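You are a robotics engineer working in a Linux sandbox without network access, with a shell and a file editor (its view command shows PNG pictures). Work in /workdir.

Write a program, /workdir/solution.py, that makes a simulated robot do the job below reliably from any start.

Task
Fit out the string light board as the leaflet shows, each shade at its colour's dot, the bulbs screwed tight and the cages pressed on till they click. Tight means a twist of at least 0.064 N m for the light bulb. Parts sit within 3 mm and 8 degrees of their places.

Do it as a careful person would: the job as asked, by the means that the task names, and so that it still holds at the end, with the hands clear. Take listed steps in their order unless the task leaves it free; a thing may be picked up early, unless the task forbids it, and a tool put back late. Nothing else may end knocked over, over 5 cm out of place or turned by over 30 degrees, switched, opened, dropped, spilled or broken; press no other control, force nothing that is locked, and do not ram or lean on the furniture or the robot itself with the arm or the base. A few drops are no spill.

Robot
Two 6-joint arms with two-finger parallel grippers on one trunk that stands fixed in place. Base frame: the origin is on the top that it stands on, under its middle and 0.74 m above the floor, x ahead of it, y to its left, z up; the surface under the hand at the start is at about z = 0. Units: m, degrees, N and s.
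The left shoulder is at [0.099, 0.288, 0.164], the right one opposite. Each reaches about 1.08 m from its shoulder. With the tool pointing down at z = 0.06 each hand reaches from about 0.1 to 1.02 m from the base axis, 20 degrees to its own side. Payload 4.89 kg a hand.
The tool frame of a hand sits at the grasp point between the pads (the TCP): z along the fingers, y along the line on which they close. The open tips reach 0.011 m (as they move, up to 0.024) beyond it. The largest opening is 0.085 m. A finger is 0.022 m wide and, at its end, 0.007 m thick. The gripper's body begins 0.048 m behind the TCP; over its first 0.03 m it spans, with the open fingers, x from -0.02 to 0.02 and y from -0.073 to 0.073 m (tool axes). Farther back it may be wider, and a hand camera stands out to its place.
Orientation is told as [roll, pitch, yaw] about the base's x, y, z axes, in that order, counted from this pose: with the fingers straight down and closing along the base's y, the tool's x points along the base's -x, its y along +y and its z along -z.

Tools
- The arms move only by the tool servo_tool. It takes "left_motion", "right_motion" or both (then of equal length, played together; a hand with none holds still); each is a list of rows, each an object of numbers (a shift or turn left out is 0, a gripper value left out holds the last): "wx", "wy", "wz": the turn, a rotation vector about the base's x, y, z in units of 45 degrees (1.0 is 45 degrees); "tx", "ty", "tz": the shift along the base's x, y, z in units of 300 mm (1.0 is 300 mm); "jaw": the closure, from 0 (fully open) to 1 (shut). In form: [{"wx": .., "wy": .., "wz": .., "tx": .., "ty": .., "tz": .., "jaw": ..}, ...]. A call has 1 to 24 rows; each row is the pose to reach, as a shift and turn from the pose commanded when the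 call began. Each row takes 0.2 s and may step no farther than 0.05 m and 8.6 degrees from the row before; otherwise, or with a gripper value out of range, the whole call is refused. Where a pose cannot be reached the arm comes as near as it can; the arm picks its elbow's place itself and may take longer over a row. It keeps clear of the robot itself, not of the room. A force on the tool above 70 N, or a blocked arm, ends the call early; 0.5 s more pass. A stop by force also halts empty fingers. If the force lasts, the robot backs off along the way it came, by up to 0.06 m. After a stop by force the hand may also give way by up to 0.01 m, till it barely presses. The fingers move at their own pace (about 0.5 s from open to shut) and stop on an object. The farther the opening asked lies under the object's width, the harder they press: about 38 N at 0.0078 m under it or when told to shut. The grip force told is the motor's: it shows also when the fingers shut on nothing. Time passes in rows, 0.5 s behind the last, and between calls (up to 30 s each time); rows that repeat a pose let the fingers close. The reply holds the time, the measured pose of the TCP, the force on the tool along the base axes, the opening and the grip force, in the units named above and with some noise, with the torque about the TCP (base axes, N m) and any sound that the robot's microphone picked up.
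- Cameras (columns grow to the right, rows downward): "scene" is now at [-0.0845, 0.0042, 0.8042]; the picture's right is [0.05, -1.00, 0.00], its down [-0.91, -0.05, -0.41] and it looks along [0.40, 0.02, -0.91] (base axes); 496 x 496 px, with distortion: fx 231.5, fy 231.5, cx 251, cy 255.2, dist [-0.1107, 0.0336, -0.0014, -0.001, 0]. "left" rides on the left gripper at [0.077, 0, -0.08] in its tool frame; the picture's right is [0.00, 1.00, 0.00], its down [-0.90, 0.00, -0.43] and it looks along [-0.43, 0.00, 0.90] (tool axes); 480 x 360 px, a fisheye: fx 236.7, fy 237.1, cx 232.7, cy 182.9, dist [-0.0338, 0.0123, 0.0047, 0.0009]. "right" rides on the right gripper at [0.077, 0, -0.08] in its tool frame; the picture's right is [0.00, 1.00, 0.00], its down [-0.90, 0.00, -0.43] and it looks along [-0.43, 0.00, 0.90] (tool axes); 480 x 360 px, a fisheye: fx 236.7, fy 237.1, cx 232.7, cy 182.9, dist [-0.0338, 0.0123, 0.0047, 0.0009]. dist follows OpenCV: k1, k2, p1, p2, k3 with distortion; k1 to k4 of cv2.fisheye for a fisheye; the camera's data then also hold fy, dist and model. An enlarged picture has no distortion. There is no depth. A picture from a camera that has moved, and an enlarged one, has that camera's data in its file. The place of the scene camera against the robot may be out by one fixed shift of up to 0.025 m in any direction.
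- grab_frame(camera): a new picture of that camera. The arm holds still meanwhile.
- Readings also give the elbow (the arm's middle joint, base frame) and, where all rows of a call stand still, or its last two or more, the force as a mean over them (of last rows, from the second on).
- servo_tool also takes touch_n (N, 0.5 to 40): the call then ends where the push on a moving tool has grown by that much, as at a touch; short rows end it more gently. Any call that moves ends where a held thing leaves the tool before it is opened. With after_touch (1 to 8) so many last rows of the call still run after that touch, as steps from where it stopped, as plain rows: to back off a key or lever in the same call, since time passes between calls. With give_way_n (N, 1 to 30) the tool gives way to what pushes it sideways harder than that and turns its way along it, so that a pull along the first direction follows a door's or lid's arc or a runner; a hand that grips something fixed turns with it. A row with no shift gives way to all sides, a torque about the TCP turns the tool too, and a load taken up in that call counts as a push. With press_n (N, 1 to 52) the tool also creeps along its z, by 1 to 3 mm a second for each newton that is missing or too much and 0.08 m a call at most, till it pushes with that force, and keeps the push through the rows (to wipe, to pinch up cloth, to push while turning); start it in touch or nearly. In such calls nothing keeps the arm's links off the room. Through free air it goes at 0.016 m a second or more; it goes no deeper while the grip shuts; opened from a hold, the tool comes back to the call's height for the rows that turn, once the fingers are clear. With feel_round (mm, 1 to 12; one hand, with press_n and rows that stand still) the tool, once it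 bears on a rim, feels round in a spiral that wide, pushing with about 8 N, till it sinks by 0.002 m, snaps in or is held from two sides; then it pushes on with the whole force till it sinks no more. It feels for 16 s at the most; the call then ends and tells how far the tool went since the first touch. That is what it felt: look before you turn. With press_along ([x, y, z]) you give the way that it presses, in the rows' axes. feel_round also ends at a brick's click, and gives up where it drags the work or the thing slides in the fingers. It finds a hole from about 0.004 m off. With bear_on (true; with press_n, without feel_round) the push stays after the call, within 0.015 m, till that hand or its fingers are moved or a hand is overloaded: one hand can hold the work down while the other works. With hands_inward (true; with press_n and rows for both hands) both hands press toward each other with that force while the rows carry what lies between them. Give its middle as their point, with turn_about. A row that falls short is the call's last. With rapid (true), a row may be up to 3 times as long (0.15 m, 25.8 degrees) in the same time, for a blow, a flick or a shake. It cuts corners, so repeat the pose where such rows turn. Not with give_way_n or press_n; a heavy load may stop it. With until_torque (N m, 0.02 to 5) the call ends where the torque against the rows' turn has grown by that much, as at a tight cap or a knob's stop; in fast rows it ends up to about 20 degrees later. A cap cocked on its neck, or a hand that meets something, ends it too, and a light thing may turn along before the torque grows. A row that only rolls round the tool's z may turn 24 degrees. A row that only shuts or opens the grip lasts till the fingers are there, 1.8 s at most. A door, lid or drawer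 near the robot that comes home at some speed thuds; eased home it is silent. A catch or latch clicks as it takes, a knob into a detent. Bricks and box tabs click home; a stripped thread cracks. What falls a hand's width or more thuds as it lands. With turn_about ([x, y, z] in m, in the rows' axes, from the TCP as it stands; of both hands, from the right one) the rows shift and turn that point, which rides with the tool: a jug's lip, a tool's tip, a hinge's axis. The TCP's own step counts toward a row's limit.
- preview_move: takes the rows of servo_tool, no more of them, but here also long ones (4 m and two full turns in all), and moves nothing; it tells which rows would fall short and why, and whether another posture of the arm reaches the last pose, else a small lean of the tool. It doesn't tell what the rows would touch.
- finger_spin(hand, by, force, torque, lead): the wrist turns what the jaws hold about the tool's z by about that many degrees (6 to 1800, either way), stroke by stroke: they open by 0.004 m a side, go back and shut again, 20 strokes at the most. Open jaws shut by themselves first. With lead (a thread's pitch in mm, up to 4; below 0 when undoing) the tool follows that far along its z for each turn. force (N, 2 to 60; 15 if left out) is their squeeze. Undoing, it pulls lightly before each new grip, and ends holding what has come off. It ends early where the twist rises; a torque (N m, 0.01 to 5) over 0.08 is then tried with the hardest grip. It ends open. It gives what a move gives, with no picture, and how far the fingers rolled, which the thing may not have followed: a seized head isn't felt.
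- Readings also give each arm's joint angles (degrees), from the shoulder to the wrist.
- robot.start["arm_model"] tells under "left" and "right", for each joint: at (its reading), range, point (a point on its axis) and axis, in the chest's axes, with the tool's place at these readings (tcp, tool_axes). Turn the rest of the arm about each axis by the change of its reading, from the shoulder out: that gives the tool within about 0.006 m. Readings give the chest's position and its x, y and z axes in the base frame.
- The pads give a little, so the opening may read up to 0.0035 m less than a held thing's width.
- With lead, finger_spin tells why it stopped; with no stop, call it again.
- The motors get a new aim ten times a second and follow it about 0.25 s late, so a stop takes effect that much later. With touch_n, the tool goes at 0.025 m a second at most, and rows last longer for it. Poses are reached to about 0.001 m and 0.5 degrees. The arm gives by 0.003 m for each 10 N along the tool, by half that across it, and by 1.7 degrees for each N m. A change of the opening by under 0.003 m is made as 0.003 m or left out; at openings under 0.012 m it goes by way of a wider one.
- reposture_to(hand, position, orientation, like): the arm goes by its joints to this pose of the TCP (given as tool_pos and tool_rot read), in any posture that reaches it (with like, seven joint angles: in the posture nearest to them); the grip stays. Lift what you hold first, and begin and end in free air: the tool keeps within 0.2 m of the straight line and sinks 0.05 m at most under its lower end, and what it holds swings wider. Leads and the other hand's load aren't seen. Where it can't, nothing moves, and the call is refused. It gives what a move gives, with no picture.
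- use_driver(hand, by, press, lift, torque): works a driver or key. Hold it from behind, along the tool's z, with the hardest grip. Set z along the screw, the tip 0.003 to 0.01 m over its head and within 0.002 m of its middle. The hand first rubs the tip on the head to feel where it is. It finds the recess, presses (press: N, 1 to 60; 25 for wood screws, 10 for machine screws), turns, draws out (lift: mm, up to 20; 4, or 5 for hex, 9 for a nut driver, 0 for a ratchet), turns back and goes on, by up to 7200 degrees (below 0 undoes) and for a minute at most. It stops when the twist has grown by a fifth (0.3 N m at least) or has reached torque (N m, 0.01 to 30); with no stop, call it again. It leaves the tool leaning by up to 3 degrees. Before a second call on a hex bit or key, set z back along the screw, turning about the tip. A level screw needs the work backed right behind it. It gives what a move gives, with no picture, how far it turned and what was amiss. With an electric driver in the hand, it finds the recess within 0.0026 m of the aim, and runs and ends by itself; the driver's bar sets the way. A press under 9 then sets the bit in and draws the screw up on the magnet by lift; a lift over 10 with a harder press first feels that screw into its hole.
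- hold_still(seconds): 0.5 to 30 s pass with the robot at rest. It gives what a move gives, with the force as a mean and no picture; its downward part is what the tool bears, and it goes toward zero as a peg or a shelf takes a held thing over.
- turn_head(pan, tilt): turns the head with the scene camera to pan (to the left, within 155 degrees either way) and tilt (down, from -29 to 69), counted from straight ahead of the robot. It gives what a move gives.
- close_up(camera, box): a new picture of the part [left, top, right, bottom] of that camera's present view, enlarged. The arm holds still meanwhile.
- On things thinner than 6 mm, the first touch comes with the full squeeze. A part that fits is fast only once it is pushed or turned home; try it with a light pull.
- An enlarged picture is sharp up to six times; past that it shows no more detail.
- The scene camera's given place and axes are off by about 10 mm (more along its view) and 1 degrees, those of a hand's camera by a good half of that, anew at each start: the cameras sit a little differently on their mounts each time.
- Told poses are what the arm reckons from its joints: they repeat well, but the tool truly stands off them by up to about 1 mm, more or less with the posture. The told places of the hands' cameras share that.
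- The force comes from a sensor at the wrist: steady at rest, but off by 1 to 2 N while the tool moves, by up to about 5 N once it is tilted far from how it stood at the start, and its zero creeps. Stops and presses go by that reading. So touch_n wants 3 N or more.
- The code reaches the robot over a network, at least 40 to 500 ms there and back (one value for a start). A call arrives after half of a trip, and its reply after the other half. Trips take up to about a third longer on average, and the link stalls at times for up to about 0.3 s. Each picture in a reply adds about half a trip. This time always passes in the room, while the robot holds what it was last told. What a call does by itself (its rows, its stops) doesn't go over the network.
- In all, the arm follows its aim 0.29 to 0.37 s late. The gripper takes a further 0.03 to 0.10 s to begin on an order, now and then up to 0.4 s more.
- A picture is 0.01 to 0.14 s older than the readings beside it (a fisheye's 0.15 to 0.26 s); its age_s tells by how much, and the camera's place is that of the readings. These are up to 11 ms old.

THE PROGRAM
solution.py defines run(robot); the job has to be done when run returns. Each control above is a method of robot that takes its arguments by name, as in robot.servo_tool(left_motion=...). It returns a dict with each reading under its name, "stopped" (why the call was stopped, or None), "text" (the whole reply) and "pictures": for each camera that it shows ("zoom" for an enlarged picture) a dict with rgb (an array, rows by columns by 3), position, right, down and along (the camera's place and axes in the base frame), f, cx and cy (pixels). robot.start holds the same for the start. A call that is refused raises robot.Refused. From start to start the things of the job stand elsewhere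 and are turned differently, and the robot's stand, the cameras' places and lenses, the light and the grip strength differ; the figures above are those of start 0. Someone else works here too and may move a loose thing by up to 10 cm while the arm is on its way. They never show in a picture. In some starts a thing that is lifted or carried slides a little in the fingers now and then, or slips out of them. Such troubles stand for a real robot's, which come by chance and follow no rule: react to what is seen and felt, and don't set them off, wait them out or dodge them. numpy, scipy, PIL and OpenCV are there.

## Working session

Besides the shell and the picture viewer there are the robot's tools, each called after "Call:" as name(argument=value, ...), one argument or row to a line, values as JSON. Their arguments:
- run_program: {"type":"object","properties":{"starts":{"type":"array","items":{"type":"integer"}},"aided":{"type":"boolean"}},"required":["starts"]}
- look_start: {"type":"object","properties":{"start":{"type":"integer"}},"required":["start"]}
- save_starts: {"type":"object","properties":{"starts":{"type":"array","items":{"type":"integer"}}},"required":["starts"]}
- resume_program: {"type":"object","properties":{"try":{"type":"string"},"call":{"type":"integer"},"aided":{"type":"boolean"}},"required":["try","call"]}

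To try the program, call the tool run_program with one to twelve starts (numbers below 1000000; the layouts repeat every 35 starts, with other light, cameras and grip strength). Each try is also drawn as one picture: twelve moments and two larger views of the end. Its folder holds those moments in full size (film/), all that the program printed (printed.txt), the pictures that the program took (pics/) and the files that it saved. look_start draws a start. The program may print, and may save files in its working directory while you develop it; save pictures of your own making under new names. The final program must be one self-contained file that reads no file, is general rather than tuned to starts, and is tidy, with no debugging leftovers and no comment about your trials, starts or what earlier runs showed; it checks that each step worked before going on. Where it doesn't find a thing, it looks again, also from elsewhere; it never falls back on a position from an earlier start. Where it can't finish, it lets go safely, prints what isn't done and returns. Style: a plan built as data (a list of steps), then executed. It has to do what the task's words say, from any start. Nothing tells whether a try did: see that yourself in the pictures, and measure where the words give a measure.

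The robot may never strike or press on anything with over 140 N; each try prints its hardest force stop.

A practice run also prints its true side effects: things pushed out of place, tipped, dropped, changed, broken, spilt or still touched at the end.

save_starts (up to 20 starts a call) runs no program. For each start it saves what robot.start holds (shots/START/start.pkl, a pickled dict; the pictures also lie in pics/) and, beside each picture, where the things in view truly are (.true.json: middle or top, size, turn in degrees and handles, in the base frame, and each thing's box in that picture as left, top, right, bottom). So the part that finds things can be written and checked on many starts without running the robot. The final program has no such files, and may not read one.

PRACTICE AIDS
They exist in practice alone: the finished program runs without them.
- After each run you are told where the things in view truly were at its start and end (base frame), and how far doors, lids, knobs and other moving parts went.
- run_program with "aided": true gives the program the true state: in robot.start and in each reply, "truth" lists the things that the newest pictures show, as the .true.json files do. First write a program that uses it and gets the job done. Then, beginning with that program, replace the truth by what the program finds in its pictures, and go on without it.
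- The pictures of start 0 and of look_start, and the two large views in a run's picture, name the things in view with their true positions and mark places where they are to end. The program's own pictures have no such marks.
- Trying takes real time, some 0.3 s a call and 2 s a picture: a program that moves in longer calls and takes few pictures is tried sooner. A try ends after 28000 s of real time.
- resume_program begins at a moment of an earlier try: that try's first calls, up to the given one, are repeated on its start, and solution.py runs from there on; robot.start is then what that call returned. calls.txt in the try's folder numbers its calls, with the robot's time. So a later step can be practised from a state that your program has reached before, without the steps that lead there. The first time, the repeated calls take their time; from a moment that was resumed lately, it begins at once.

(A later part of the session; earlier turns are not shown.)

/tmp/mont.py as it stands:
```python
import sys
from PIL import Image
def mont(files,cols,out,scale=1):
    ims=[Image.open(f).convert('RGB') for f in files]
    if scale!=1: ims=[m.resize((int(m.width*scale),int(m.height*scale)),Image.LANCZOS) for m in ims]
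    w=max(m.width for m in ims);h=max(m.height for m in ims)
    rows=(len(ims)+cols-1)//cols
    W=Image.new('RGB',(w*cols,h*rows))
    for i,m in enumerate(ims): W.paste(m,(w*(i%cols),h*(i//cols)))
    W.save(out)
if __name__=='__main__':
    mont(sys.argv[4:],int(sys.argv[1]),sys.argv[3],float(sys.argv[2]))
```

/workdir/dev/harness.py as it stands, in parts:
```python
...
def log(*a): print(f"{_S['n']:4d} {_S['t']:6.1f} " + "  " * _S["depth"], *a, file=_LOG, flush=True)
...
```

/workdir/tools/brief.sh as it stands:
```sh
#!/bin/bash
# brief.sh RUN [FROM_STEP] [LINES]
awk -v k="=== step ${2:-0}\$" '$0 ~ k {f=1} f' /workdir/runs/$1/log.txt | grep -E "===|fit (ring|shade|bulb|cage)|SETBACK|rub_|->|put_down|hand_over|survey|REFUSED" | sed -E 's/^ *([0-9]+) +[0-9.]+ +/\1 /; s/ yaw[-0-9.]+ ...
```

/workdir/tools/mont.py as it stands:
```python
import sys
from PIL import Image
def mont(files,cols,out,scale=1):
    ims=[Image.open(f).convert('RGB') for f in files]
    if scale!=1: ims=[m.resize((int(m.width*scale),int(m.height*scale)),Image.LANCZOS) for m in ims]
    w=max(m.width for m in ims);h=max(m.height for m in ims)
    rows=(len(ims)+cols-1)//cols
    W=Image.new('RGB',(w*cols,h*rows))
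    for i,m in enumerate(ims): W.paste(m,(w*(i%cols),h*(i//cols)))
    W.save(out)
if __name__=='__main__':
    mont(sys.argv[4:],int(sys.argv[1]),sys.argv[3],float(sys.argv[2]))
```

```bash
cd /workdir && for s in 2 4 7; do ls -l --time-style=full-iso runs/020_start$s/ov | awk 'NR>1{print substr($7,1,8), $9}' | sed -n '1p;10p;20p;30p;40p;50p;$p' | tr '\n' ' '; echo; done; nproc; tools/brief.sh 020_start2 0 140 | cut -c1-110 | grep -v "^.*-> "
```

```text
05:54:04 0065_ring.jpg 05:57:00 0119_ring.jpg 05:59:28 0172_ring.jpg 06:02:09 0228_ring.jpg 06:04:36 0278_shade.jpg 06:07:09 0332_shade.jpg 06:52:54 0928_bulb.jpg 
05:53:52 0065_ring.jpg 06:00:32 0172_ring.jpg 06:06:06 0275_ring.jpg 06:11:48 0373_ring.jpg 06:18:06 0454_ring.jpg 06:18:28 0461_ring.jpg 
05:53:49 0065_ring.jpg 06:00:17 0169_ring.jpg 06:06:23 0272_ring.jpg 06:08:43 0327_ring.jpg 06:15:10 0424_ring.jpg 
2
63 === step 0
65 fit ring sup1.00 at(269.0,-34.3,3.5) tilt1.2 mv(-1.0,0.7,-0.5) err(-1.0,-1.3,-0.5) tilt0
73 fit ring sup0.96 at(369.4,99.5,72.6) tilt0.3 mv(0.0,0.0,0.0) err(0.4,-0.5,-0.4) tilt0
81 fit ring sup0.78 at(370.5,99.4,49.3) tilt1.3 mv(-0.1,-0.2,0.3) err(0.5,-0.6,0.3) tilt0
81 === step 1
83 fit ring sup1.00 at(194.3,-31.2,4.2) tilt1.4 mv(0.3,1.8,0.2) err(0.3,-0.2,0.2) tilt0
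90 fit ring sup0.94 at(370.4,21.3,73.1) tilt0.3 mv(-0.0,0.0,0.1) err(0.4,0.3,0.1) tilt0
98 fit ring sup0.83 at(371.0,20.5,49.0) tilt1.8 mv(0.3,-1.2,-0.0) err(-0.0,-0.5,-0.0) tilt0
98 === step 2
100 fit ring sup1.00 at(274.5,-130.3,4.0) tilt1.3 mv(-0.5,1.7,0.0) err(0.5,-0.3,0.0) tilt0
107 fit ring sup0.74 at(371.1,-56.3,73.7) tilt0.1 mv(0.1,0.0,0.2) err(1.1,-0.3,-0.3) tilt0
113 fit ring sup0.90 at(371.3,-57.8,57.8) tilt24.8 mv(0.5,-1.7,8.7) err(1.3,0.2,-0.2) tilt26
113 rub_ring 
119 fit ring sup0.88 at(370.9,-56.5,55.1) tilt6.6 mv(0.4,-0.3,6.0) err(0.9,-0.5,-0.9) tilt14
119 rub_ring 
125 fit ring sup0.89 at(370.9,-56.4,55.0) tilt6.0 mv(0.4,-0.2,6.0) err(0.9,-0.4,-1.0) tilt14
125 SETBACK the ring doesn't sit on its socket
128 fit ring sup0.88 at(370.8,-56.4,55.2) tilt16.9 mv(0.2,-0.2,6.2) err(0.8,-0.4,-0.8) tilt14
128 rub_ring 
134 fit ring sup0.85 at(371.1,-56.6,54.8) tilt5.5 mv(0.5,-0.2,5.8) err(1.1,-0.6,-1.2) tilt14
134 rub_ring 
140 fit ring sup0.87 at(371.0,-56.5,55.1) tilt5.1 mv(0.4,-0.3,6.1) err(1.0,-0.5,-0.9) tilt14
142 fit ring sup0.87 at(370.8,-56.3,55.8) tilt12.3 mv(-0.2,0.2,0.7) err(0.8,-0.3,-0.2) tilt14
147 SETBACK the fingers didn't find the ring
150 fit ring sup0.88 at(371.1,-56.3,54.6) tilt6.3 mv(0.4,-0.2,5.6) err(1.1,-0.3,-0.4) tilt13
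150 rub_ring 
156 fit ring sup0.86 at(371.1,-56.5,54.8) tilt6.1 mv(0.4,-0.2,5.7) err(1.1,-0.5,-0.2) tilt13
156 rub_ring 
162 fit ring sup0.86 at(370.8,-56.5,55.0) tilt16.9 mv(0.2,-0.2,5.9) err(0.8,-0.5,0.0) tilt13
164 fit ring sup0.85 at(370.9,-56.0,55.4) tilt14.2 mv(0.0,0.5,0.4) err(0.9,-0.0,0.4) tilt13
169 SETBACK the fingers didn't find the ring
172 fit ring sup0.87 at(370.9,-56.5,54.6) tilt6.4 mv(0.4,-0.2,5.6) err(0.9,-0.5,-0.4) tilt13
172 rub_ring 
178 fit ring sup0.85 at(370.9,-56.5,54.7) tilt5.7 mv(0.4,-0.3,5.6) err(0.9,-0.5,-0.3) tilt13
178 rub_ring 
184 fit ring sup0.87 at(370.9,-56.4,54.5) tilt5.6 mv(0.4,-0.2,5.5) err(0.9,-0.4,-0.5) tilt13
186 fit ring sup0.85 at(370.9,-56.1,54.9) tilt11.5 mv(-0.1,0.2,0.4) err(0.9,-0.1,-0.1) tilt13
191 SETBACK the fingers didn't find the ring
194 fit ring sup0.86 at(370.9,-56.3,54.2) tilt6.8 mv(0.4,-0.2,5.2) err(0.9,-0.3,-0.8) tilt13
194 rub_ring 
200 fit ring sup0.88 at(370.6,-56.2,54.5) tilt16.5 mv(0.2,-0.1,5.4) err(0.6,-0.2,-0.5) tilt13
200 rub_ring 
206 fit ring sup0.88 at(370.7,-56.3,54.4) tilt16.2 mv(0.2,-0.1,5.4) err(0.7,-0.3,-0.6) tilt13
208 fit ring sup0.86 at(370.8,-56.1,54.8) tilt13.9 mv(0.1,0.1,0.4) err(0.8,-0.1,-0.2) tilt13
213 SETBACK the fingers didn't find the ring
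216 fit ring sup0.86 at(370.7,-56.1,54.2) tilt6.4 mv(0.3,-0.1,5.2) err(0.7,-0.1,-0.8) tilt12
216 rub_ring 
222 fit ring sup0.85 at(371.0,-56.2,54.2) tilt6.7 mv(0.3,-0.1,5.1) err(1.0,-0.2,-0.8) tilt12
222 rub_ring 
228 fit ring sup0.86 at(371.0,-56.2,54.1) tilt6.9 mv(0.3,-0.0,5.1) err(1.0,-0.2,-0.9) tilt12
230 fit ring sup0.88 at(370.9,-56.1,54.6) tilt10.8 mv(-0.1,0.1,0.5) err(0.9,-0.1,-0.4) tilt12
235 SETBACK the fingers didn't find the ring
238 fit ring sup0.81 at(370.6,-55.7,48.8) tilt2.1 mv(-0.1,0.6,-0.2) err(0.6,0.3,-0.2) tilt0
238 === step 3
240 fit ring sup1.00 at(182.2,-117.9,4.2) tilt1.4 mv(0.2,1.1,0.2) err(0.2,0.1,0.2) tilt0
247 fit ring sup0.89 at(371.4,-134.7,73.0) tilt0.2 mv(-0.1,0.0,-0.1) err(1.4,0.3,0.0) tilt2
253 fit ring sup0.92 at(370.0,-136.3,56.9) tilt25.7 mv(-0.8,-1.7,7.8) err(1.0,-0.3,-1.1) tilt31
253 rub_ring 
259 fit ring sup0.84 at(370.6,-133.4,48.8) tilt2.4 mv(0.0,1.1,-0.3) err(0.6,-0.4,-0.2) tilt0
259 === step 4
261 fit ring sup1.00 at(103.1,-17.2,4.3) tilt0.4 mv(0.1,0.8,0.3) err(0.1,-0.2,0.3) tilt0
268 fit ring sup0.74 at(370.3,-212.3,73.0) tilt0.2 mv(-0.2,-0.0,0.0) err(0.3,-0.3,0.0) tilt0
274 fit ring sup0.82 at(370.8,-212.4,49.0) tilt1.8 mv(0.1,-0.0,0.0) err(0.8,-0.4,0.0) tilt0
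274 === step 5
278 fit shade sup0.96 at(231.4,-425.9,9.0) tilt1.2 mv(1.4,0.1,0.5) err(1.4,-0.9,0.0) tilt0
286 fit shade sup0.73 at(370.9,99.9,73.9) tilt2.0 mv(0.7,-0.2,-3.6) err(2.9,-0.1,-3.1) tilt0
292 fit shade sup0.93 at(370.8,97.7,61.6) tilt1.6 mv(-0.9,-1.1,-0.1) err(1.8,-1.3,-0.4) tilt0
292 === step 6
294 fit shade sup0.95 at(208.6,157.5,9.3) tilt0.3 mv(1.6,0.5,0.8) err(1.6,-1.5,0.3) tilt0
301 fit shade sup0.85 at(371.7,20.2,78.3) tilt4.4 mv(-0.4,-0.6,0.9) err(1.7,-0.8,1.3) tilt0
303 fit shade sup0.90 at(370.9,21.1,78.2) tilt3.3 mv(-0.2,-0.1,-0.0) err(0.9,-0.9,1.2) tilt4
311 fit shade sup0.91 at(372.2,20.2,62.6) tilt0.5 mv(0.4,-0.4,0.8) err(1.2,-0.8,0.6) tilt0
311 === step 7
313 fit shade sup0.96 at(255.1,234.9,9.1) tilt0.6 mv(-0.2,-0.6,0.5) err(1.1,-1.1,0.1) tilt0
320 fit shade sup0.89 at(371.5,-58.4,78.3) tilt2.5 mv(-0.6,-0.6,0.6) err(1.5,-0.4,0.3) tilt0
327 fit shade sup0.97 at(371.0,-58.0,62.2) tilt0.5 mv(-0.5,-0.7,0.4) err(1.0,-1.0,0.2) tilt0
327 === step 8
332 fit shade sup0.98 at(240.0,-274.9,8.8) tilt0.6 mv(0.0,1.1,0.3) err(0.0,0.1,-0.2) tilt0
339 fit shade sup0.93 at(371.5,-136.0,77.9) tilt0.3 mv(0.3,-0.1,0.4) err(0.5,-0.0,0.9) tilt0
347 fit shade sup0.96 at(370.7,-134.8,62.0) tilt0.2 mv(-0.1,-0.3,0.3) err(0.7,0.2,0.0) tilt0
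347 === step 9
354 fit shade sup0.98 at(128.9,264.4,9.3) tilt0.7 mv(0.9,-0.6,0.8) err(0.9,-1.6,0.3) tilt0
362 fit shade sup0.65 at(369.6,-211.8,82.4) tilt7.5 mv(-1.0,-0.1,4.9) err(-2.4,0.2,4.4) tilt0
364 fit shade sup0.59 at(377.1,-213.6,71.5) tilt8.3 mv(5.3,-0.4,-6.2) err(3.1,-0.6,-1.5) tilt8
366 fit shade sup0.82 at(369.0,-214.1,81.6) tilt1.3 mv(-1.9,-0.5,4.2) err(1.0,-1.1,1.6) tilt1
372 fit shade sup0.88 at(372.0,-213.1,62.3) tilt0.4 mv(0.6,-0.1,0.5) err(1.0,-1.1,0.3) tilt0
372 === step 10
374 fit bulb sup0.96 at(473.7,-204.4,44.5) tilt0.2 mv(0.7,-0.4,0.5) err(4.7,-117.4,0.5) tilt0
382 fit bulb sup0.66 at(370.8,98.6,116.2) tilt1.7 mv(-0.5,-0.4,0.1) err(-98.2,-2.4,97.2) tilt90
384 SETBACK the bulb caught on the way down
387 fit bulb sup0.61 at(371.6,98.4,115.5) tilt2.0 mv(0.3,-0.3,-0.3) err(-97.4,-2.6,96.5) tilt90
395 fit bulb sup0.98 at(374.5,98.6,88.5) tilt0.2 mv(-0.7,0.1,-0.6) err(-94.5,-2.4,69.5) tilt90
395 === step 11
905 fit bulb sup1.00 at(373.1,103.4,80.8) tilt0.1 mv(-0.6,0.0,0.8) err(-95.9,2.4,61.8) tilt90
905 === step 12
907 fit bulb sup1.00 at(469.4,-30.4,44.4) tilt0.2 mv(0.4,-0.4,0.4) err(1.4,-1.4,0.4) tilt0
914 fit bulb sup0.65 at(376.7,25.4,104.3) tilt3.4 mv(3.7,-0.4,-11.3) err(5.7,-0.6,-10.7) tilt0
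916 fit bulb sup0.61 at(373.1,25.2,115.8) tilt0.2 mv(0.4,-0.2,0.2) err(5.1,-0.8,-11.2) tilt3
923 fit bulb sup0.50 at(372.7,25.4,86.0) tilt30.3 mv(-0.3,-0.2,-3.0) err(-96.3,-75.6,67.0) tilt90
923 SETBACK the bulb doesn't sit on its socket
926 fit bulb sup0.51 at(372.7,25.8,86.4) tilt30.3 mv(-0.3,0.1,-2.6) err(-96.3,-75.2,67.4) tilt90
928 fit bulb sup0.18 at(368.4,26.9,85.3) tilt27.9 mv(-4.3,1.1,-1.2) err(-100.6,-74.1,66.3) tilt90
928 fit bulb sup0.27 at(394.2,25.3,56.8) tilt3.9 mv(21.5,-0.5,-29.6) err(-74.8,-75.7,37.8) tilt90
928 SETBACK the bulb is not where it was seen
```

```bash
cd /workdir && awk '$1>=374 && $1<=430' runs/020_start2/log.txt | cut -c1-165 | sed -E 's/ +/ /g'; echo ...; awk '$1>=895' runs/020_start2/log.txt | cut -c1-150| sed -E 's/ +/ /g' | head -60
```

```text
 374 797.0 fit bulb sup0.96 at(473.7,-204.4,44.5) tilt0.2 moved(0.7,-0.4,0.5) err(4.7,-117.4,0.5) tilt0 yaw-89.0
 374 797.0 pick right part(474,-205,44) tilt0 gap22.2 open55 cost0.0 cpu0.0
 375 798.8 . R 1r (473.6,-203.9,132.8) (-0,0,-70) w55.3 g0.0 F(-0.9,0.0,-0.2) Tz0.000 
 375 798.8 close_on 
 376 800.0 . R 1r (473.6,-204.7,133.1) (0,-0,-70) w55.3 g0.0 F(-1.1,-0.2,0.0) Tz-0.010 
 377 803.6 . R 2r (473.6,-204.8,67.7) (0,-0,-70) w55.3 g0.2 F(-0.8,0.1,0.8) Tz0.000 {'touch_n': 6} 
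 378 805.7 . R 3r (473.6,-204.9,68.1) (0,-0,-70) w36.0 g18.7 F(-1.0,0.1,1.2) Tz0.000 
 379 807.5 . R 4r (473.3,-204.9,112.9) (0,-0,-70) w36.0 g18.9 F(-0.8,-0.1,-0.3) Tz-0.030 
 379 807.5 line_up 
 380 813.7 . R 24r (371.6,98.8,140.0) (0,-0,0) w36.0 g18.5 F(-0.6,0.2,0.9) Tz-0.010 
 381 814.9 . R 1r (371.6,98.8,140.2) (0,-0,0) w36.0 g18.6 F(-0.6,-0.2,1.0) Tz-0.010 
 382 814.9 fit board sup0.96 moved(0.1,-0.4) -0.06deg
 382 814.9 sight_load 
 382 814.9 fit bulb sup0.66 at(370.8,98.6,116.2) tilt1.7 moved(-0.5,-0.4,0.1) err(-98.2,-2.4,97.2) tilt90 yaw158.0
 382 814.9 grasp (0.9,-0.4,24.0) (-0.033,0.009,-0.999)
 382 814.9 home_in (371.9,98.7,132.6)
 383 816.9 . R 2r (372.0,99.0,132.3) (0,-2,-0) w36.0 g18.4 F(-0.4,0.2,0.6) Tz0.000 
 384 818.7 . R 1r (372.5,98.4,117.3) (1,-2,-0) w36.0 g18.9 F(-0.5,-0.7,0.0) Tz0.000 {'touch_n': 4} stopped in row 1 (right hand): the force on the tool changed b
 384 818.7 SETBACK the bulb caught on the way down
 384 818.7 recover 
 385 820.9 . R 6r (370.5,98.1,168.2) (1,-2,-0) w36.0 g18.2 F(-0.5,0.3,-0.7) Tz-0.030 
 385 820.9 put_on bulb 0
 385 820.9 line_up 
 386 822.5 . R 3r (371.5,99.0,139.8) (0,-2,0) w36.0 g18.6 F(-0.7,-0.7,0.5) Tz0.000 
 387 822.5 fit board sup0.97 moved(0.3,-0.6) -0.10deg
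 387 822.5 sight_load 
 387 822.5 fit bulb sup0.61 at(371.6,98.4,115.5) tilt2.0 moved(0.3,-0.3,-0.3) err(-97.4,-2.6,96.5) tilt90 yaw158.0
 387 822.5 grasp (0.6,-0.7,24.3) (-0.062,0.016,-0.998)
 387 822.5 home_in (371.5,98.3,132.8)
 388 824.5 . R 2r (371.4,97.7,133.0) (1,-4,-0) w36.0 g18.7 F(-0.9,0.3,0.7) Tz0.000 
 389 825.8 . R 2r (371.3,98.7,132.9) (1,-3,0) w36.0 g18.4 F(-0.7,-0.6,0.7) Tz0.000 
 390 827.9 . R 1r (371.8,98.0,112.9) (1,-3,-0) w36.0 g19.5 F(-0.6,0.7,1.4) Tz-0.010 {'touch_n': 4} stopped in row 1 (right hand): the force on the tool changed b
 390 827.9 start_thread 
 391 832.2 . R 15r (372.6,98.2,111.9) (1,-4,-113) w36.0 g18.3 F(-4.0,-0.1,0.7) Tz0.010 {'until_torque': 0.08} 
 391 832.2 let_go 
 392 834.0 . R 3r (372.6,98.2,111.8) (1,-4,-113) w50.1 g0.0 F(-1.4,0.2,0.3) Tz-0.010 
 393 835.4 . R 2r (372.6,100.3,141.7) (1,-4,-113) w50.1 g0.0 F(-0.8,0.1,-0.4) Tz-0.020 
 393 835.4 sits bulb 0
 393 835.4 inspect 
 394 840.7 . R 21r (372.6,98.1,176.2) (0,-0,-0) w50.1 g0.1 F(-0.7,0.2,-0.5) Tz-0.010 
 395 840.7 fit board sup0.97 moved(1.6,0.5) -0.40deg
 395 840.7 fit bulb sup0.98 at(374.5,98.6,88.5) tilt0.2 moved(-0.7,0.1,-0.6) err(-94.5,-2.4,69.5) tilt90 yaw158.0
 395 840.7 -> True
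 395 840.7 === step 11
 395 840.7 tighten bulb 0
 395 840.7 inspect 
 396 842.8 . R 3r (375.2,98.3,175.7) (0,0,-0) w50.1 g0.1 F(-0.5,-0.1,0.3) Tz-0.020 
 397 842.8 fit board sup0.95 moved(-0.2,-0.4) -0.02deg
 398 849.2 . R 24r (375.3,98.3,165.7) (-0,-0,142) w50.1 g0.2 F(-0.7,-0.3,0.3) Tz-0.010 
 399 852.6 . R 12r (375.1,97.6,162.0) (0,-0,-158) w50.1 g0.0 F(-1.0,0.0,0.4) Tz0.000 
 400 853.9 . still l:Tz-0.010 Fz0.0 r:Tz0.000 Fz0.4 
 401 855.2 . still l:Tz0.000 Fz0.1 r:Tz-0.010 Fz0.6 
 402 856.5 . still l:Tz0.000 Fz-0.1 r:Tz0.000 Fz0.3 
 402 856.5 close_on 
 403 857.7 . R 1r (375.0,98.4,161.8) (-0,0,-158) w50.1 g0.0 F(-1.2,0.4,0.2) Tz0.000 
 404 860.6 . R 2r (374.7,98.6,111.8) (-0,0,-158) w50.1 g0.1 F(-0.6,0.0,0.2) Tz0.000 {'touch_n': 6} 
 405 862.5 . R 3r (374.8,99.4,112.3) (-0,0,-158) w36.8 g18.4 F(-0.4,3.3,0.9) Tz0.020 
 405 862.5 stroke 
 406 864.8 . R 7r (373.5,97.9,111.5) (0,1,42) w36.8 g18.6 F(-5.4,-2.3,3.4) Tz0.010 {'until_torque': 0.06} 
 407 867.3 . R 7r (375.2,99.5,109.9) (-0,0,-118) w36.8 g18.8 F(1.8,2.9,2.2) Tz0.010 {'until_torque': 0.06} 
 408 869.5 . R 3r (375.2,99.4,109.9) (-0,0,-118) w48.8 g0.1 F(-0.8,-0.3,0.6) Tz-0.010 
 409 872.0 . R 7r (374.9,98.5,108.9) (0,0,42) w48.8 g0.0 F(-0.7,0.4,-0.1) Tz-0.010 
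 410 874.4 . R 7r (374.8,98.5,109.4) (-0,0,-158) w48.8 g0.0 F(-0.8,0.4,0.2) Tz-0.010 
 410 874.4 close_on 
 411 875.6 . R 1r (374.9,98.5,109.2) (-0,0,-158) w48.8 g0.1 F(-0.9,0.6,0.3) Tz-0.010 
 412 876.8 . R 1r (374.9,98.5,109.2) (-0,0,-158) w48.8 g0.0 F(-0.7,0.4,0.2) Tz-0.020 {'touch_n': 6} 
 413 878.6 . R 3r (374.9,98.2,109.4) (-0,0,-158) w36.4 g18.8 F(-0.4,0.0,1.1) Tz-0.030 
 413 878.6 stroke 
 414 881.8 . R 7r (374.4,97.9,108.1) (-0,0,42) w36.4 g17.8 F(-1.1,-0.3,0.0) Tz0.010 {'until_torque': 0.06} 
 415 884.2 . R 7r (374.6,98.2,106.8) (-0,0,-118) w36.4 g18.7 F(-1.0,0.6,3.3) Tz0.010 {'until_torque': 0.06} 
 416 886.0 . R 3r (374.6,98.2,106.8) (-0,0,-118) w49.1 g0.0 F(-0.9,0.4,0.3) Tz-0.010 
 417 888.4 . R 7r (374.5,98.0,106.6) (0,-0,42) w49.1 g0.0 F(-0.2,0.2,0.6) Tz0.010 
 418 890.9 . R 7r (374.5,98.0,106.3) (0,0,-158) w49.1 g0.1 F(-0.9,0.3,0.5) Tz0.000 
 418 890.9 close_on 
 419 892.1 . R 1r (374.5,98.0,106.3) (0,0,-158) w49.1 g0.0 F(-0.6,0.3,0.4) Tz-0.010 
 420 893.3 . R 1r (374.5,98.0,106.3) (0,0,-158) w49.1 g0.1 F(-0.7,0.0,0.7) Tz-0.010 {'touch_n': 6} 
 421 895.4 . R 3r (374.5,98.0,106.4) (0,0,-158) w36.0 g17.6 F(-0.6,0.1,0.9) Tz-0.010 
 421 895.4 stroke 
 422 898.6 . R 7r (374.7,98.1,105.3) (0,0,45) w36.0 g18.1 F(-0.2,0.2,0.2) Tz0.020 {'until_torque': 0.06} 
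 423 899.8 . R 1r (374.7,98.1,105.1) (0,0,22) w36.0 g17.8 F(-0.7,1.0,0.8) Tz0.000 {'until_torque': 0.06} 
 424 901.2 . R 2r (374.7,98.1,105.0) (0,0,10) w36.0 g17.8 F(-0.6,-0.4,0.0) Tz0.020 {'until_torque': 0.06} 
 425 902.6 . R 2r (374.7,98.1,104.9) (0,0,-2) w36.0 g18.0 F(-0.6,0.0,0.2) Tz0.010 {'until_torque': 0.06} 
 426 904.0 . R 2r (374.7,98.1,104.8) (0,0,-14) w36.0 g17.5 F(-1.0,0.2,0.7) Tz0.010 {'until_torque': 0.06} 
 427 905.4 . R 2r (374.2,98.1,104.6) (0,0,-26) w36.0 g17.4 F(-0.4,0.3,0.3) Tz0.010 {'until_torque': 0.06} 
 428 906.8 . R 2r (374.3,98.1,104.5) (0,0,-38) w36.0 g17.0 F(-1.1,0.1,1.1) Tz0.020 {'until_torque': 0.06} 
 429 908.2 . R 2r (374.2,98.1,104.5) (0,0,-50) w36.0 g16.3 F(-1.0,0.2,1.0) Tz-0.010 {'until_torque': 0.06} 
 430 909.6 . R 2r (374.2,98.1,104.4) (0,0,-62) w36.0 g17.1 F(-0.6,0.0,0.7) Tz0.010 {'until_torque': 0.06} 
...
 895 1479.0 . R 2r (390.2,88.2,105.4) (-0,-2,-48) w32.8 g0.1 F(-0.7,0.5,0.5) Tz0.000 {'until_torque': 0.06} stopped in row 2 (right hand): the to
 896 1480.4 . R 2r (390.5,87.2,105.8) (0,-2,-54) w33.1 g1.1 F(-0.6,-1.2,1.1) Tz0.040 {'until_torque': 0.06} stopped in row 2 (right hand): the to
 897 1481.6 . R 1r (390.7,86.5,105.6) (0,-2,-56) w33.1 g1.2 F(-0.9,-2.8,1.0) Tz0.070 {'until_torque': 0.06} 
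 898 1483.0 . R 1r (391.0,86.1,106.0) (0,-2,-60) w33.5 g2.3 F(-1.4,-5.4,2.4) Tz0.130 {'until_torque': 0.06} 
 899 1484.3 . still l:Tz0.000 Fz0.1 r:Tz0.130 Fz2.6 
 900 1485.6 . still l:Tz-0.010 Fz-0.1 r:Tz0.120 Fz2.3 
 901 1486.9 . still l:Tz0.000 Fz0.0 r:Tz0.120 Fz2.3 
 901 1486.9 let_go 
 902 1489.6 . R 3r (390.8,85.9,106.1) (0,-2,-60) w47.2 g0.1 F(-0.4,0.3,0.9) Tz0.010 
 903 1491.0 . R 2r (389.7,87.7,135.7) (0,-2,-60) w47.2 g0.1 F(-0.5,0.4,0.7) Tz-0.010 
 903 1491.0 sits bulb 0
 903 1491.0 inspect 
 904 1494.5 . R 12r (375.2,97.8,175.8) (-0,-0,0) w47.2 g0.0 F(-0.6,0.4,0.1) Tz-0.020 
 905 1494.5 fit board sup0.93 moved(-0.7,5.4) 0.22deg
 905 1494.5 fit bulb sup1.00 at(373.1,103.4,80.8) tilt0.1 moved(-0.6,0.0,0.8) err(-95.9,2.4,61.8) tilt90 yaw158.0
 905 1494.5 -> True
 905 1494.5 === step 12
 905 1494.5 put_on bulb 1
 905 1494.5 fetch 
 905 1494.5 pick right part(469,-30,44) tilt0 gap22.4 open55 cost0.0 cpu0.2
 906 1498.8 . R 12r (469.0,-30.2,132.8) (0,0,-70) w55.3 g0.1 F(-0.6,0.6,1.5) Tz0.000 
 906 1498.8 sight_part 
 907 1498.8 fit bulb sup1.00 at(469.4,-30.4,44.4) tilt0.2 moved(0.4,-0.4,0.4) err(1.4,-1.4,0.4) tilt0 yaw-88.0
 907 1498.8 pick right part(469,-31,44) tilt0 gap22.3 open55 cost0.0 cpu0.0
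 908 1500.6 . R 1r (469.0,-30.1,132.8) (0,0,-70) w55.3 g0.1 F(-0.6,0.4,1.5) Tz0.010 
 908 1500.6 close_on 
 909 1501.8 . R 1r (469.0,-30.1,132.8) (0,0,-70) w55.3 g0.1 F(-0.5,0.5,1.4) Tz0.010 
 910 1505.4 . R 2r (469.2,-30.0,68.2) (0,0,-70) w55.3 g0.0 F(-0.2,0.0,1.2) Tz0.010 {'touch_n': 6} 
 911 1507.5 . R 3r (469.1,-30.1,68.2) (0,0,-70) w36.0 g18.0 F(0.0,0.3,2.5) Tz0.020 
 912 1509.1 . R 3r (469.3,-30.1,113.2) (0,0,-70) w36.0 g18.4 F(-0.7,0.0,0.4) Tz-0.020 
 912 1509.1 line_up 
 913 1513.7 . R 17r (372.4,25.7,139.7) (0,-0,-1) w36.0 g18.0 F(-0.4,-0.1,0.9) Tz-0.010 
 914 1513.7 fit board sup0.96 moved(-0.3,0.1) 0.01deg
 914 1513.7 sight_load 
 914 1513.7 fit bulb sup0.65 at(376.7,25.4,104.3) tilt3.4 moved(3.7,-0.4,-11.3) err(5.7,-0.6,-10.7) tilt0 yaw-18.0
 914 1513.7 grasp (-4.2,-0.4,35.5) (0.053,-0.016,-0.998)
 915 1515.9 . R 3r (370.5,26.4,151.2) (-1,3,-0) w36.0 g18.1 F(-0.3,0.5,0.2) Tz-0.010 
 916 1515.9 fit board sup0.96 moved(0.1,0.0) 0.02deg
 916 1515.9 sight_load 
 916 1515.9 fit bulb sup0.61 at(373.1,25.2,115.8) tilt0.2 moved(0.4,-0.2,0.2) err(5.1,-0.8,-11.2) tilt3 yaw-18.0
 916 1515.9 grasp (-4.6,-0.6,35.2) (0.059,-0.016,-0.998)
 916 1515.9 home_in (370.3,26.7,144.0)
 917 1517.8 . R 2r (370.5,26.3,144.0) (-1,3,-0) w36.0 g17.2 F(-0.7,0.8,0.3) Tz0.000 
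 918 1519.7 . R 1r (369.7,27.0,122.2) (-1,3,-1) w36.0 g18.2 F(-0.9,0.0,1.0) Tz0.000 {'touch_n': 4} 
 918 1519.7 start_thread 
 919 1523.9 . R 16r (375.2,28.3,122.2) (-1,4,-120) w36.0 g18.4 F(-1.1,1.5,2.9) Tz-0.010 {'until_torque': 0.08} 
 919 1523.9 let_go 
 920 1525.7 . R 3r (374.9,28.0,120.3) (-1,3,-121) w50.1 g0.1 F(-0.7,0.2,1.4) Tz0.000 
 921 1527.1 . R 2r (374.5,25.9,150.5) (-1,4,-121) w50.1 g0.1 F(-0.4,0.3,0.4) Tz-0.010 
 921 1527.1 sits bulb 1
 921 1527.1 inspect 
 922 1532.5 . R 22r (372.6,26.5,176.5) (0,0,-1) w50.1 g0.0 F(-0.6,0.2,0.6) Tz-0.020 thud, thud, thud
 923 1532.5 fit board sup0.94 moved(0.1,-0.0) -0.03deg
 923 1532.5 fit bulb sup0.50 at(372.7,25.4,86.0) tilt30.3 moved(-0.3,-0.2,-3.0) err(-96.3,-75.6,67.0) tilt90 yaw158.0
 923 1532.5 -> False
 923 1532.5 SETBACK the bulb doesn't sit on its socket
 923 1532.5 recover 
 924 1535.5 . R 6r (372.6,25.9,226.0) (0,0,-1) w50.1 g0.0 F(-0.5,0.6,0.1) Tz-0.020 
 924 1535.5 put_on bulb 1
 924 1535.5 sits bulb 1
```

```bash
cd /workdir && cd runs/020_start2/ov && python3 ../../../tools/mont.py 4 0.8 /tmp/m.png 0125* 0286* 0362* 0364* 0382* 0914* 0916* 0923*
```

```text
(no output)
```

View /tmp/m.png

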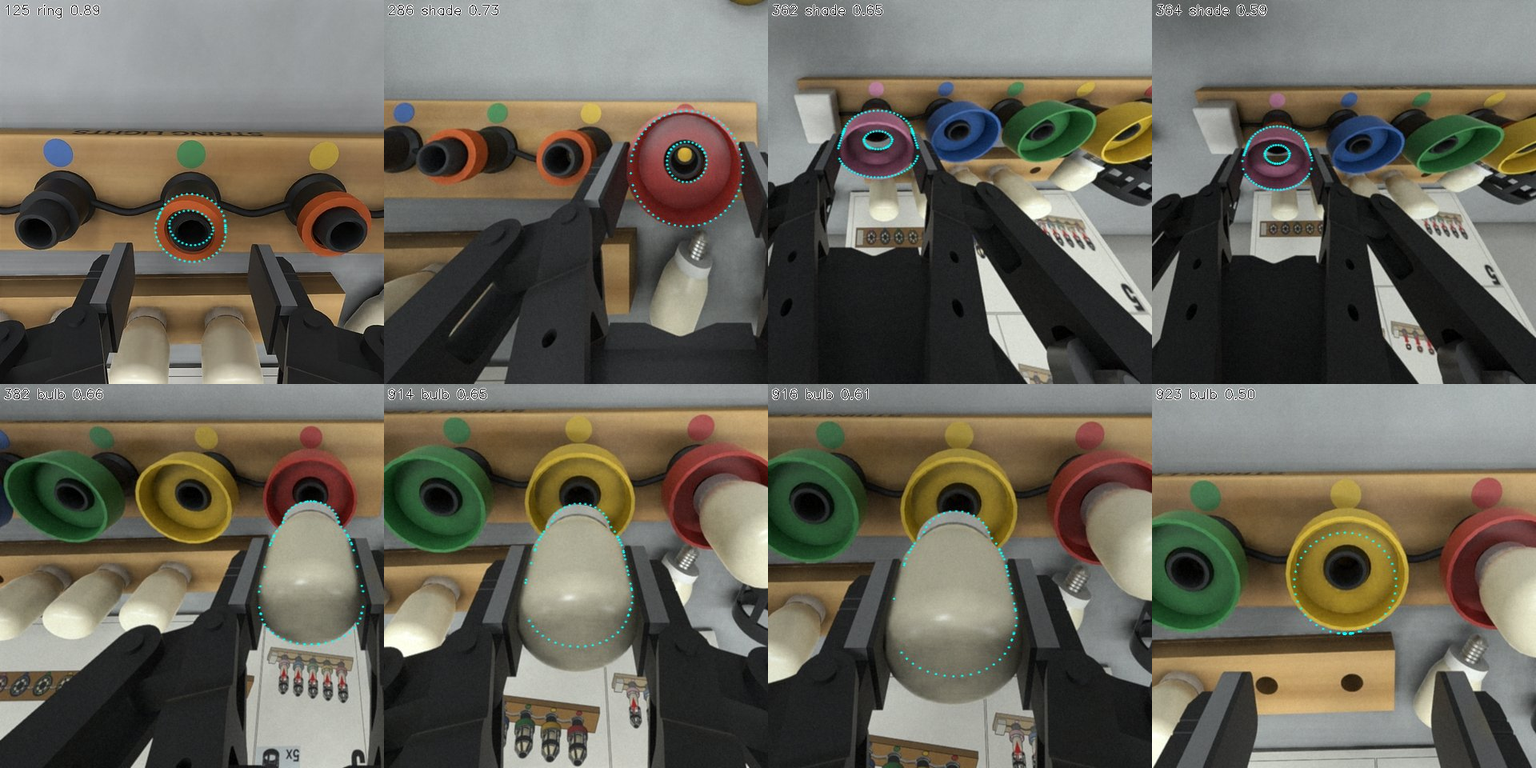

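```bash
cd /workdir && awk '$1>=430 && $1<=475' runs/020_start2/log.txt | sed -E "s/ +/ /g; s/\{'until_torque': 0.06\}//; s/stopped in row//" | cut -c1-150; awk '$1>=476 && $1<=895' runs/020_start2/log.txt | grep -E "close_on|stroke" | wc -l; awk '$1>=476 && $1<=895 && $1%30==0' runs/020_start2/log.txt | sed -E "s/ +/ /g; s/\{'until_torque': 0.06\}//; s/stopped in row//" | cut -c1-120
```

```text
 430 909.6 . R 2r (374.2,98.1,104.4) (0,0,-62) w36.0 g17.1 F(-0.6,0.0,0.7) Tz0.010  
 431 911.0 . R 2r (374.2,98.1,104.4) (0,0,-74) w36.0 g17.8 F(-0.7,0.3,0.8) Tz0.020  
 432 912.4 . R 2r (374.2,98.1,104.3) (0,0,-86) w36.0 g17.0 F(-0.8,0.4,0.4) Tz0.010  
 433 913.8 . R 2r (374.2,98.1,104.2) (0,0,-98) w36.0 g17.4 F(-0.6,0.2,1.0) Tz0.000  
 434 915.5 . R 2r (374.2,98.2,104.2) (0,0,-110) w36.0 g17.4 F(-0.5,0.3,0.8) Tz-0.030   2 (right hand): the torque grew by the amount asked; th 
 435 917.3 . R 3r (374.2,98.1,104.1) (0,0,-109) w48.8 g0.0 F(-0.7,0.2,0.9) Tz-0.010 
 436 919.7 . R 7r (374.1,98.2,104.1) (0,-0,47) w48.8 g0.0 F(-0.6,-0.3,0.3) Tz0.010 
 437 922.1 . R 7r (374.4,98.2,103.9) (0,0,-158) w48.8 g0.1 F(-0.9,-0.2,0.3) Tz-0.010 
 437 922.1 close_on 
 438 923.3 . R 1r (375.5,97.9,104.7) (0,0,-158) w48.8 g0.0 F(-0.7,-0.1,-0.3) Tz-0.010 
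 439 924.5 . R 1r (375.5,98.0,103.8) (0,0,-158) w48.8 g0.1 F(-1.2,0.0,0.1) Tz-0.020 {'touch_n': 6} 
 440 926.5 . R 3r (375.3,98.4,104.0) (-0,0,-158) w36.8 g18.0 F(-1.3,0.2,0.6) Tz-0.010 
 440 926.5 stroke 
 441 927.7 . R 2r (375.3,98.4,104.0) (-0,0,-159) w36.8 g17.8 F(-1.1,0.2,1.0) Tz-0.080   2 (right hand): the torque grew by the amount asked; th 
 442 929.0 . R 2r (375.3,98.3,103.9) (-0,0,-162) w36.8 g18.3 F(-1.0,-0.5,0.8) Tz-0.100   2 (right hand): the torque grew by the amount asked; th 
 443 930.1 . R 2r (375.3,98.3,103.9) (-0,0,-163) w36.8 g18.7 F(-0.7,0.3,0.2) Tz-0.110   2 (right hand): the torque grew by the amount asked; th 
 444 931.4 . R 2r (375.3,98.3,103.9) (-0,0,-165) w36.8 g18.6 F(-0.5,-0.1,0.4) Tz-0.100   2 (right hand): the torque grew by the amount asked; th 
 445 932.6 . R 2r (375.3,98.3,103.9) (-0,0,-166) w36.8 g18.1 F(-0.9,0.0,0.4) Tz-0.120   2 (right hand): the torque grew by the amount asked; th 
 446 933.8 . R 2r (375.3,98.3,103.9) (-0,0,-167) w36.8 g18.0 F(-0.5,-0.8,1.1) Tz-0.130   2 (right hand): the torque grew by the amount asked; th 
 447 935.0 . R 2r (375.3,98.2,103.9) (-0,0,-168) w36.8 g18.2 F(-0.6,-0.2,0.5) Tz-0.120   2 (right hand): the torque grew by the amount asked; th 
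 448 936.3 . R 2r (375.3,98.2,103.9) (-0,0,-169) w36.8 g18.4 F(-1.3,0.1,0.5) Tz-0.130   2 (right hand): the torque grew by the amount asked; th 
 449 937.5 . R 2r (375.3,98.2,103.9) (-0,0,-170) w36.8 g18.2 F(-1.0,0.7,0.6) Tz-0.100   2 (right hand): the torque grew by the amount asked; th 
 450 938.7 . R 2r (375.3,98.2,103.9) (-0,0,-172) w36.8 g17.8 F(-0.8,0.5,0.8) Tz-0.130   2 (right hand): the torque grew by the amount asked; th 
 451 939.9 . R 2r (375.3,98.2,103.9) (-0,0,-173) w36.4 g16.7 F(-1.5,0.1,1.0) Tz-0.120   2 (right hand): the torque grew by the amount asked; th 
 452 941.2 . R 2r (375.3,98.2,103.9) (-0,0,-174) w36.4 g17.3 F(-1.3,-0.4,0.7) Tz-0.100   2 (right hand): the torque grew by the amount asked; th 
 453 942.6 . R 2r (375.3,98.1,103.9) (-0,0,-175) w36.4 g16.9 F(-1.4,-0.2,0.8) Tz-0.140   2 (right hand): the torque grew by the amount asked; th 
 454 943.8 . R 2r (375.3,98.1,103.9) (-0,0,-176) w36.0 g16.1 F(-0.8,0.1,0.9) Tz-0.120   2 (right hand): the torque grew by the amount asked; th 
 455 945.0 . R 2r (375.3,98.1,104.0) (-0,0,-178) w36.0 g19.2 F(-0.7,-0.2,0.8) Tz-0.120   2 (right hand): the torque grew by the amount asked; th 
 456 946.2 . R 2r (375.3,98.1,104.0) (-0,0,-179) w35.6 g19.0 F(-0.9,0.4,-0.2) Tz-0.130   2 (right hand): the torque grew by the amount asked; th 
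 457 947.4 . R 2r (375.3,98.1,103.9) (-0,0,180) w36.0 g19.7 F(-1.2,0.0,0.4) Tz-0.120   2 (right hand): the torque grew by the amount asked; th 
 458 948.6 . R 2r (375.3,98.1,103.9) (0,0,179) w36.0 g19.6 F(-0.6,0.1,0.8) Tz-0.130   2 (right hand): the torque grew by the amount asked; th 
 459 949.8 . R 2r (375.3,98.1,103.9) (0,0,178) w36.0 g19.4 F(-1.1,0.1,0.4) Tz-0.130   2 (right hand): the torque grew by the amount asked; th 
 460 951.0 . R 2r (375.2,98.1,103.8) (0,0,177) w36.0 g19.8 F(-1.3,0.0,0.3) Tz-0.120   2 (right hand): the torque grew by the amount asked; th 
 461 952.2 . R 2r (375.2,98.0,103.8) (0,0,176) w36.0 g20.6 F(-1.0,-0.2,0.6) Tz-0.120   2 (right hand): the torque grew by the amount asked; th 
 462 953.4 . R 2r (375.2,98.0,103.8) (0,0,175) w36.4 g20.5 F(-1.0,0.0,0.4) Tz-0.130   2 (right hand): the torque grew by the amount asked; th 
 463 954.6 . R 2r (375.1,98.0,103.8) (0,0,174) w36.8 g21.4 F(-1.1,0.5,0.5) Tz-0.110   2 (right hand): the torque grew by the amount asked; th 
 464 955.8 . R 2r (375.1,98.0,103.8) (0,0,173) w36.8 g21.6 F(-1.2,-0.3,0.9) Tz-0.120   2 (right hand): the torque grew by the amount asked; th 
 465 957.0 . R 2r (375.1,98.0,103.8) (0,0,171) w36.8 g21.7 F(-1.0,0.3,0.2) Tz-0.120   2 (right hand): the torque grew by the amount asked; th 
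 466 958.3 . R 2r (375.1,98.0,103.8) (0,0,170) w36.8 g21.8 F(-0.9,0.2,0.7) Tz-0.120   2 (right hand): the torque grew by the amount asked; th 
 467 959.5 . R 2r (375.1,98.0,103.8) (0,0,169) w36.8 g22.6 F(-0.9,-0.1,0.8) Tz-0.140   2 (right hand): the torque grew by the amount asked; th 
 468 960.7 . R 2r (375.1,98.0,103.8) (0,0,168) w36.8 g22.0 F(-0.5,-0.4,0.6) Tz-0.120   2 (right hand): the torque grew by the amount asked; th 
 469 961.9 . R 2r (375.0,98.0,103.8) (0,0,166) w36.8 g20.2 F(-1.2,0.3,0.3) Tz-0.140   2 (right hand): the torque grew by the amount asked; th 
 470 963.1 . R 2r (375.0,98.0,103.8) (0,0,165) w36.8 g20.1 F(-1.1,-0.3,0.1) Tz-0.140   2 (right hand): the torque grew by the amount asked; th 
 471 964.3 . R 2r (375.0,97.9,103.8) (0,0,164) w36.8 g19.8 F(-1.5,-0.3,1.0) Tz-0.140   2 (right hand): the torque grew by the amount asked; th 
 472 965.4 . R 2r (375.0,97.9,103.8) (0,0,163) w36.8 g20.0 F(-1.1,-0.2,0.6) Tz-0.130   2 (right hand): the torque grew by the amount asked; th 
 473 966.7 . R 2r (375.0,97.9,103.8) (0,0,162) w36.8 g20.0 F(-1.0,0.2,0.9) Tz-0.130   2 (right hand): the torque grew by the amount asked; th 
 474 967.9 . R 2r (374.9,97.9,103.7) (0,0,160) w36.8 g19.8 F(-0.7,0.3,0.8) Tz-0.130   2 (right hand): the torque grew by the amount asked; th 
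 475 969.1 . R 2r (374.9,97.9,103.7) (0,0,160) w36.8 g19.6 F(-0.4,0.3,0.2) Tz-0.140   2 (right hand): the torque grew by the amount asked; th 
2
 480 975.1 . R 2r (374.9,97.9,103.7) (0,0,154) w36.0 g17.3 F(-0.8,0.1,0.4) Tz-0.130   2 (right hand): the torque grew by
 510 1011.1 . R 2r (374.2,98.3,103.9) (0,0,116) w36.4 g18.7 F(-1.4,-0.1,1.0) Tz-0.130   2 (right hand): the torque grew 
 540 1047.1 . R 2r (374.6,98.9,103.9) (-0,-0,80) w36.8 g20.5 F(-1.3,0.8,0.4) Tz-0.110   2 (right hand): the torque grew 
 570 1083.4 . R 2r (375.5,99.1,103.9) (-0,-0,43) w36.8 g20.2 F(-0.9,0.7,0.8) Tz-0.130   2 (right hand): the torque grew 
 600 1119.6 . R 2r (376.5,98.3,104.1) (-0,-0,6) w36.4 g18.9 F(-0.6,0.7,0.9) Tz-0.120   2 (right hand): the torque grew b
 630 1155.7 . R 2r (376.6,96.7,103.9) (-0,-1,-30) w35.6 g18.0 F(-1.2,-0.2,0.4) Tz-0.130   2 (right hand): the torque gre
 660 1191.7 . R 2r (375.5,95.4,104.0) (-0,-1,-66) w36.4 g19.4 F(-0.3,0.2,0.9) Tz-0.110   2 (right hand): the torque grew
 690 1227.9 . R 2r (373.5,94.5,103.7) (0,-1,-104) w36.8 g20.9 F(-1.1,0.0,0.6) Tz-0.110   2 (right hand): the torque grew
 720 1268.0 . R 2r (374.4,98.1,104.2) (-0,-0,177) w36.0 g20.5 F(-0.5,-0.6,0.9) Tz-0.120   2 (right hand): the torque gre
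 750 1304.1 . R 2r (373.8,98.6,104.5) (-0,-0,141) w36.8 g20.0 F(-0.7,0.7,0.5) Tz-0.110   2 (right hand): the torque grew
 780 1340.4 . R 2r (373.7,99.8,104.4) (-0,-0,104) w36.8 g20.2 F(0.0,0.0,0.4) Tz-0.120   2 (right hand): the torque grew 
 810 1376.6 . R 2r (375.5,101.1,104.7) (-0,-1,70) w36.8 g19.4 F(-0.5,0.7,0.0) Tz-0.110   2 (right hand): the torque grew
 840 1412.4 . R 2r (378.5,100.9,104.9) (-0,-1,34) w36.0 g17.8 F(-0.6,0.2,0.7) Tz-0.120   2 (right hand): the torque grew
 870 1448.3 . R 2r (383.3,98.2,104.9) (-0,-2,-0) w35.6 g17.1 F(0.1,0.2,0.8) Tz-0.110   2 (right hand): the torque grew b
```

```bash
cd /workdir && ls runs | tr '\n' ' '; grep -l -E "0\.37|0\.36" runs/00*/printed.txt; for f in $(grep -l -E "0\.37" runs/00*/printed.txt | head -1); do grep -n -B12 -A3 -E "0\.37\]" $f | cut -c1-230 | head -40; done
```

```text
002_start1 003_start0 004_start0 005_start0 006_start0 006_start14 006_start2 006_start6 007_start0 008_start0 008_start2 009_start0 010_start0 010_start1 010_start10 010_start11 010_start2 010_start3 010_start4 010_start5 010_start6 010_start7 010_start8 010_start9 011_start2 012_start2 013_start0 013_start2 014_start0 014_start2 014_start4 014_start7 014_start9 015_start0 015_start2 015_start4 015_start6 015_start7 015_start9 016_start2 016_start4 016_start7 017_start4 018_start2 019_start4 020_start2 020_start4 020_start7 runs/003_start0/printed.txt
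runs/004_start0/printed.txt
runs/005_start0/printed.txt
runs/006_start0/printed.txt
runs/006_start14/printed.txt
runs/006_start2/printed.txt
runs/006_start6/printed.txt
```

```bash
cd /workdir && for r in 003_start0 004_start0 005_start0 007_start0 008_start0 009_start0; do echo "== $r $(wc -l < runs/$r/printed.txt)"; grep -n -i -E "spin|twist|torque|T ?\[" runs/$r/printed.txt | wc -l; done; grep -n -i -E "spin" runs/00[3-9]*/calls.txt | head -5; grep -n -E "\-0\.(3[0-9]|1[0-9]|0[5-9]) ?\]" runs/005_start0/printed.txt runs/004_start0/printed.txt | cut -c1-260 | head -20
```

```text
== 003_start0 25
0
== 004_start0 31
6
== 005_start0 22
11
== 007_start0 0
0
== 008_start0 0
0
== 009_start0 0
0
runs/007_start0/calls.txt:81:81 151.9 s finger_spin
runs/007_start0/calls.txt:83:83 190.2 s finger_spin
runs/007_start0/calls.txt:85:85 202.3 s finger_spin
runs/005_start0/printed.txt:10:move right [ 0.28 -0.04  0.05] -> [0.2805, -0.0394, 0.0501] [0.0, -34.9, 0.0] F [0.1, 1.1, 1.3] T [-0.15, 0.16, -0.15] w 0.0851 0.0 stop None [] t 11.6
runs/004_start0/printed.txt:31:move right [ 0.33 -0.02  0.16] -> [0.33, -0.0194, 0.1601] [-0.3, -40.0, 0.2] F [0.3, 0.3, 0.7] T [-0.05, 0.11, -0.08] w 0.0851 0.1 stop None [] t 5.9
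```

```bash
cd /workdir && ls runs/007_start0 runs/008_start0 runs/009_start0 | head -40; python3 - <<'EOF'
import pickle,os
for run in ('007_start0','008_start0','009_start0'):
    p=f'/workdir/runs/{run}/log.pkl'
    if not os.path.exists(p): continue
    L=pickle.load(open(p,'rb')); n=0
    for i,(t,r) in enumerate(L):
        for h in ('left','right'):
            T=r.get(h+'_wrist_torque')
            if T and (abs(T[2])>0.045 and r[h+'_gripper_force']>5 and abs(r[h+'_tool_rot'][1])<5 and abs(r[h+'_tool_rot'][0])<5 or 'spin' in str(t)) and r[h+'_tool_pos'][2]<0.13:
                n+=1
                if n<22: print(run,i,str(t)[:30],h,r[h+'_tool_pos'],r[h+'_tool_rot'][2],'w',r[h+'_grip_width'],r[h+'_gripper_force'],T[2],(r['text'][:150] if 'spin' in str(t) else (r['stopped'] or '')[:40]))
EOF
```

```text
runs/007_start0:
calls.txt
film
film.png
log.pkl
log.txt
pics
printed.txt
solution.py

runs/008_start0:
calls.txt
film
film.png
log.pkl
log.txt
pics
printed.txt
solution.py

runs/009_start0:
calls.txt
film
film.png
log.pkl
log.txt
pics
printed.txt
solution.py
007_start0 80 spin right [0.3358, -0.0082, 0.105] -0.1 w 0.0542 0.0 -0.02 t: 151.9
left_tool_pos: [0.4998, 0.5501, 0.3998]
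left_tool_rot: [0.1, 0.1, -0.1]
left_wrist_force: [-0.1, -0.3, -0.1]
left_mean force: [-0.07, -0.41, 
007_start0 82 spin right [0.3348, -0.0084, 0.1021] 65.7 w 0.0539 0.0 -0.01 t: 190.2
left_tool_pos: [0.4998, 0.5501, 0.3998]
left_tool_rot: [0.1, 0.1, -0.1]
left_wrist_force: [0.0, -0.1, -0.1]
left_mean force: [-0.13, -0.24, -
007_start0 84 spin right [0.3348, -0.0086, 0.1025] 63.8 w 0.0542 0.0 -0.03 t: 202.3
left_tool_pos: [0.4998, 0.5501, 0.3998]
left_tool_rot: [0.1, 0.1, -0.1]
left_wrist_force: [-0.2, -0.2, 0.0]
left_mean force: [-0.13, -0.27, -
008_start0 76 roll right [0.3376, -0.009, 0.1035] -135.3 w 0.0367 17.6 0.06 
008_start0 94 roll right [0.3371, -0.0091, 0.1018] -7.2 w 0.0367 18.3 0.05 
008_start0 95 roll right [0.3371, -0.0091, 0.1017] -11.1 w 0.0367 18.4 0.06 
008_start0 96 roll right [0.3369, -0.0091, 0.1017] -15.2 w 0.0367 18.0 0.08 
008_start0 97 roll right [0.3372, -0.0091, 0.1017] -19.2 w 0.0367 18.1 0.08 
008_start0 98 roll right [0.3371, -0.0091, 0.1017] -23.2 w 0.0367 18.0 0.12 
008_start0 99 roll right [0.3376, -0.0092, 0.1017] -27.0 w 0.0367 18.3 0.1 
008_start0 100 roll right [0.337, -0.0093, 0.1014] -30.3 w 0.0367 18.5 0.37 
009_start0 36 move left [0.3377, -0.0086, 0.1093] 0.0 w 0.0504 22.7 0.06 
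```

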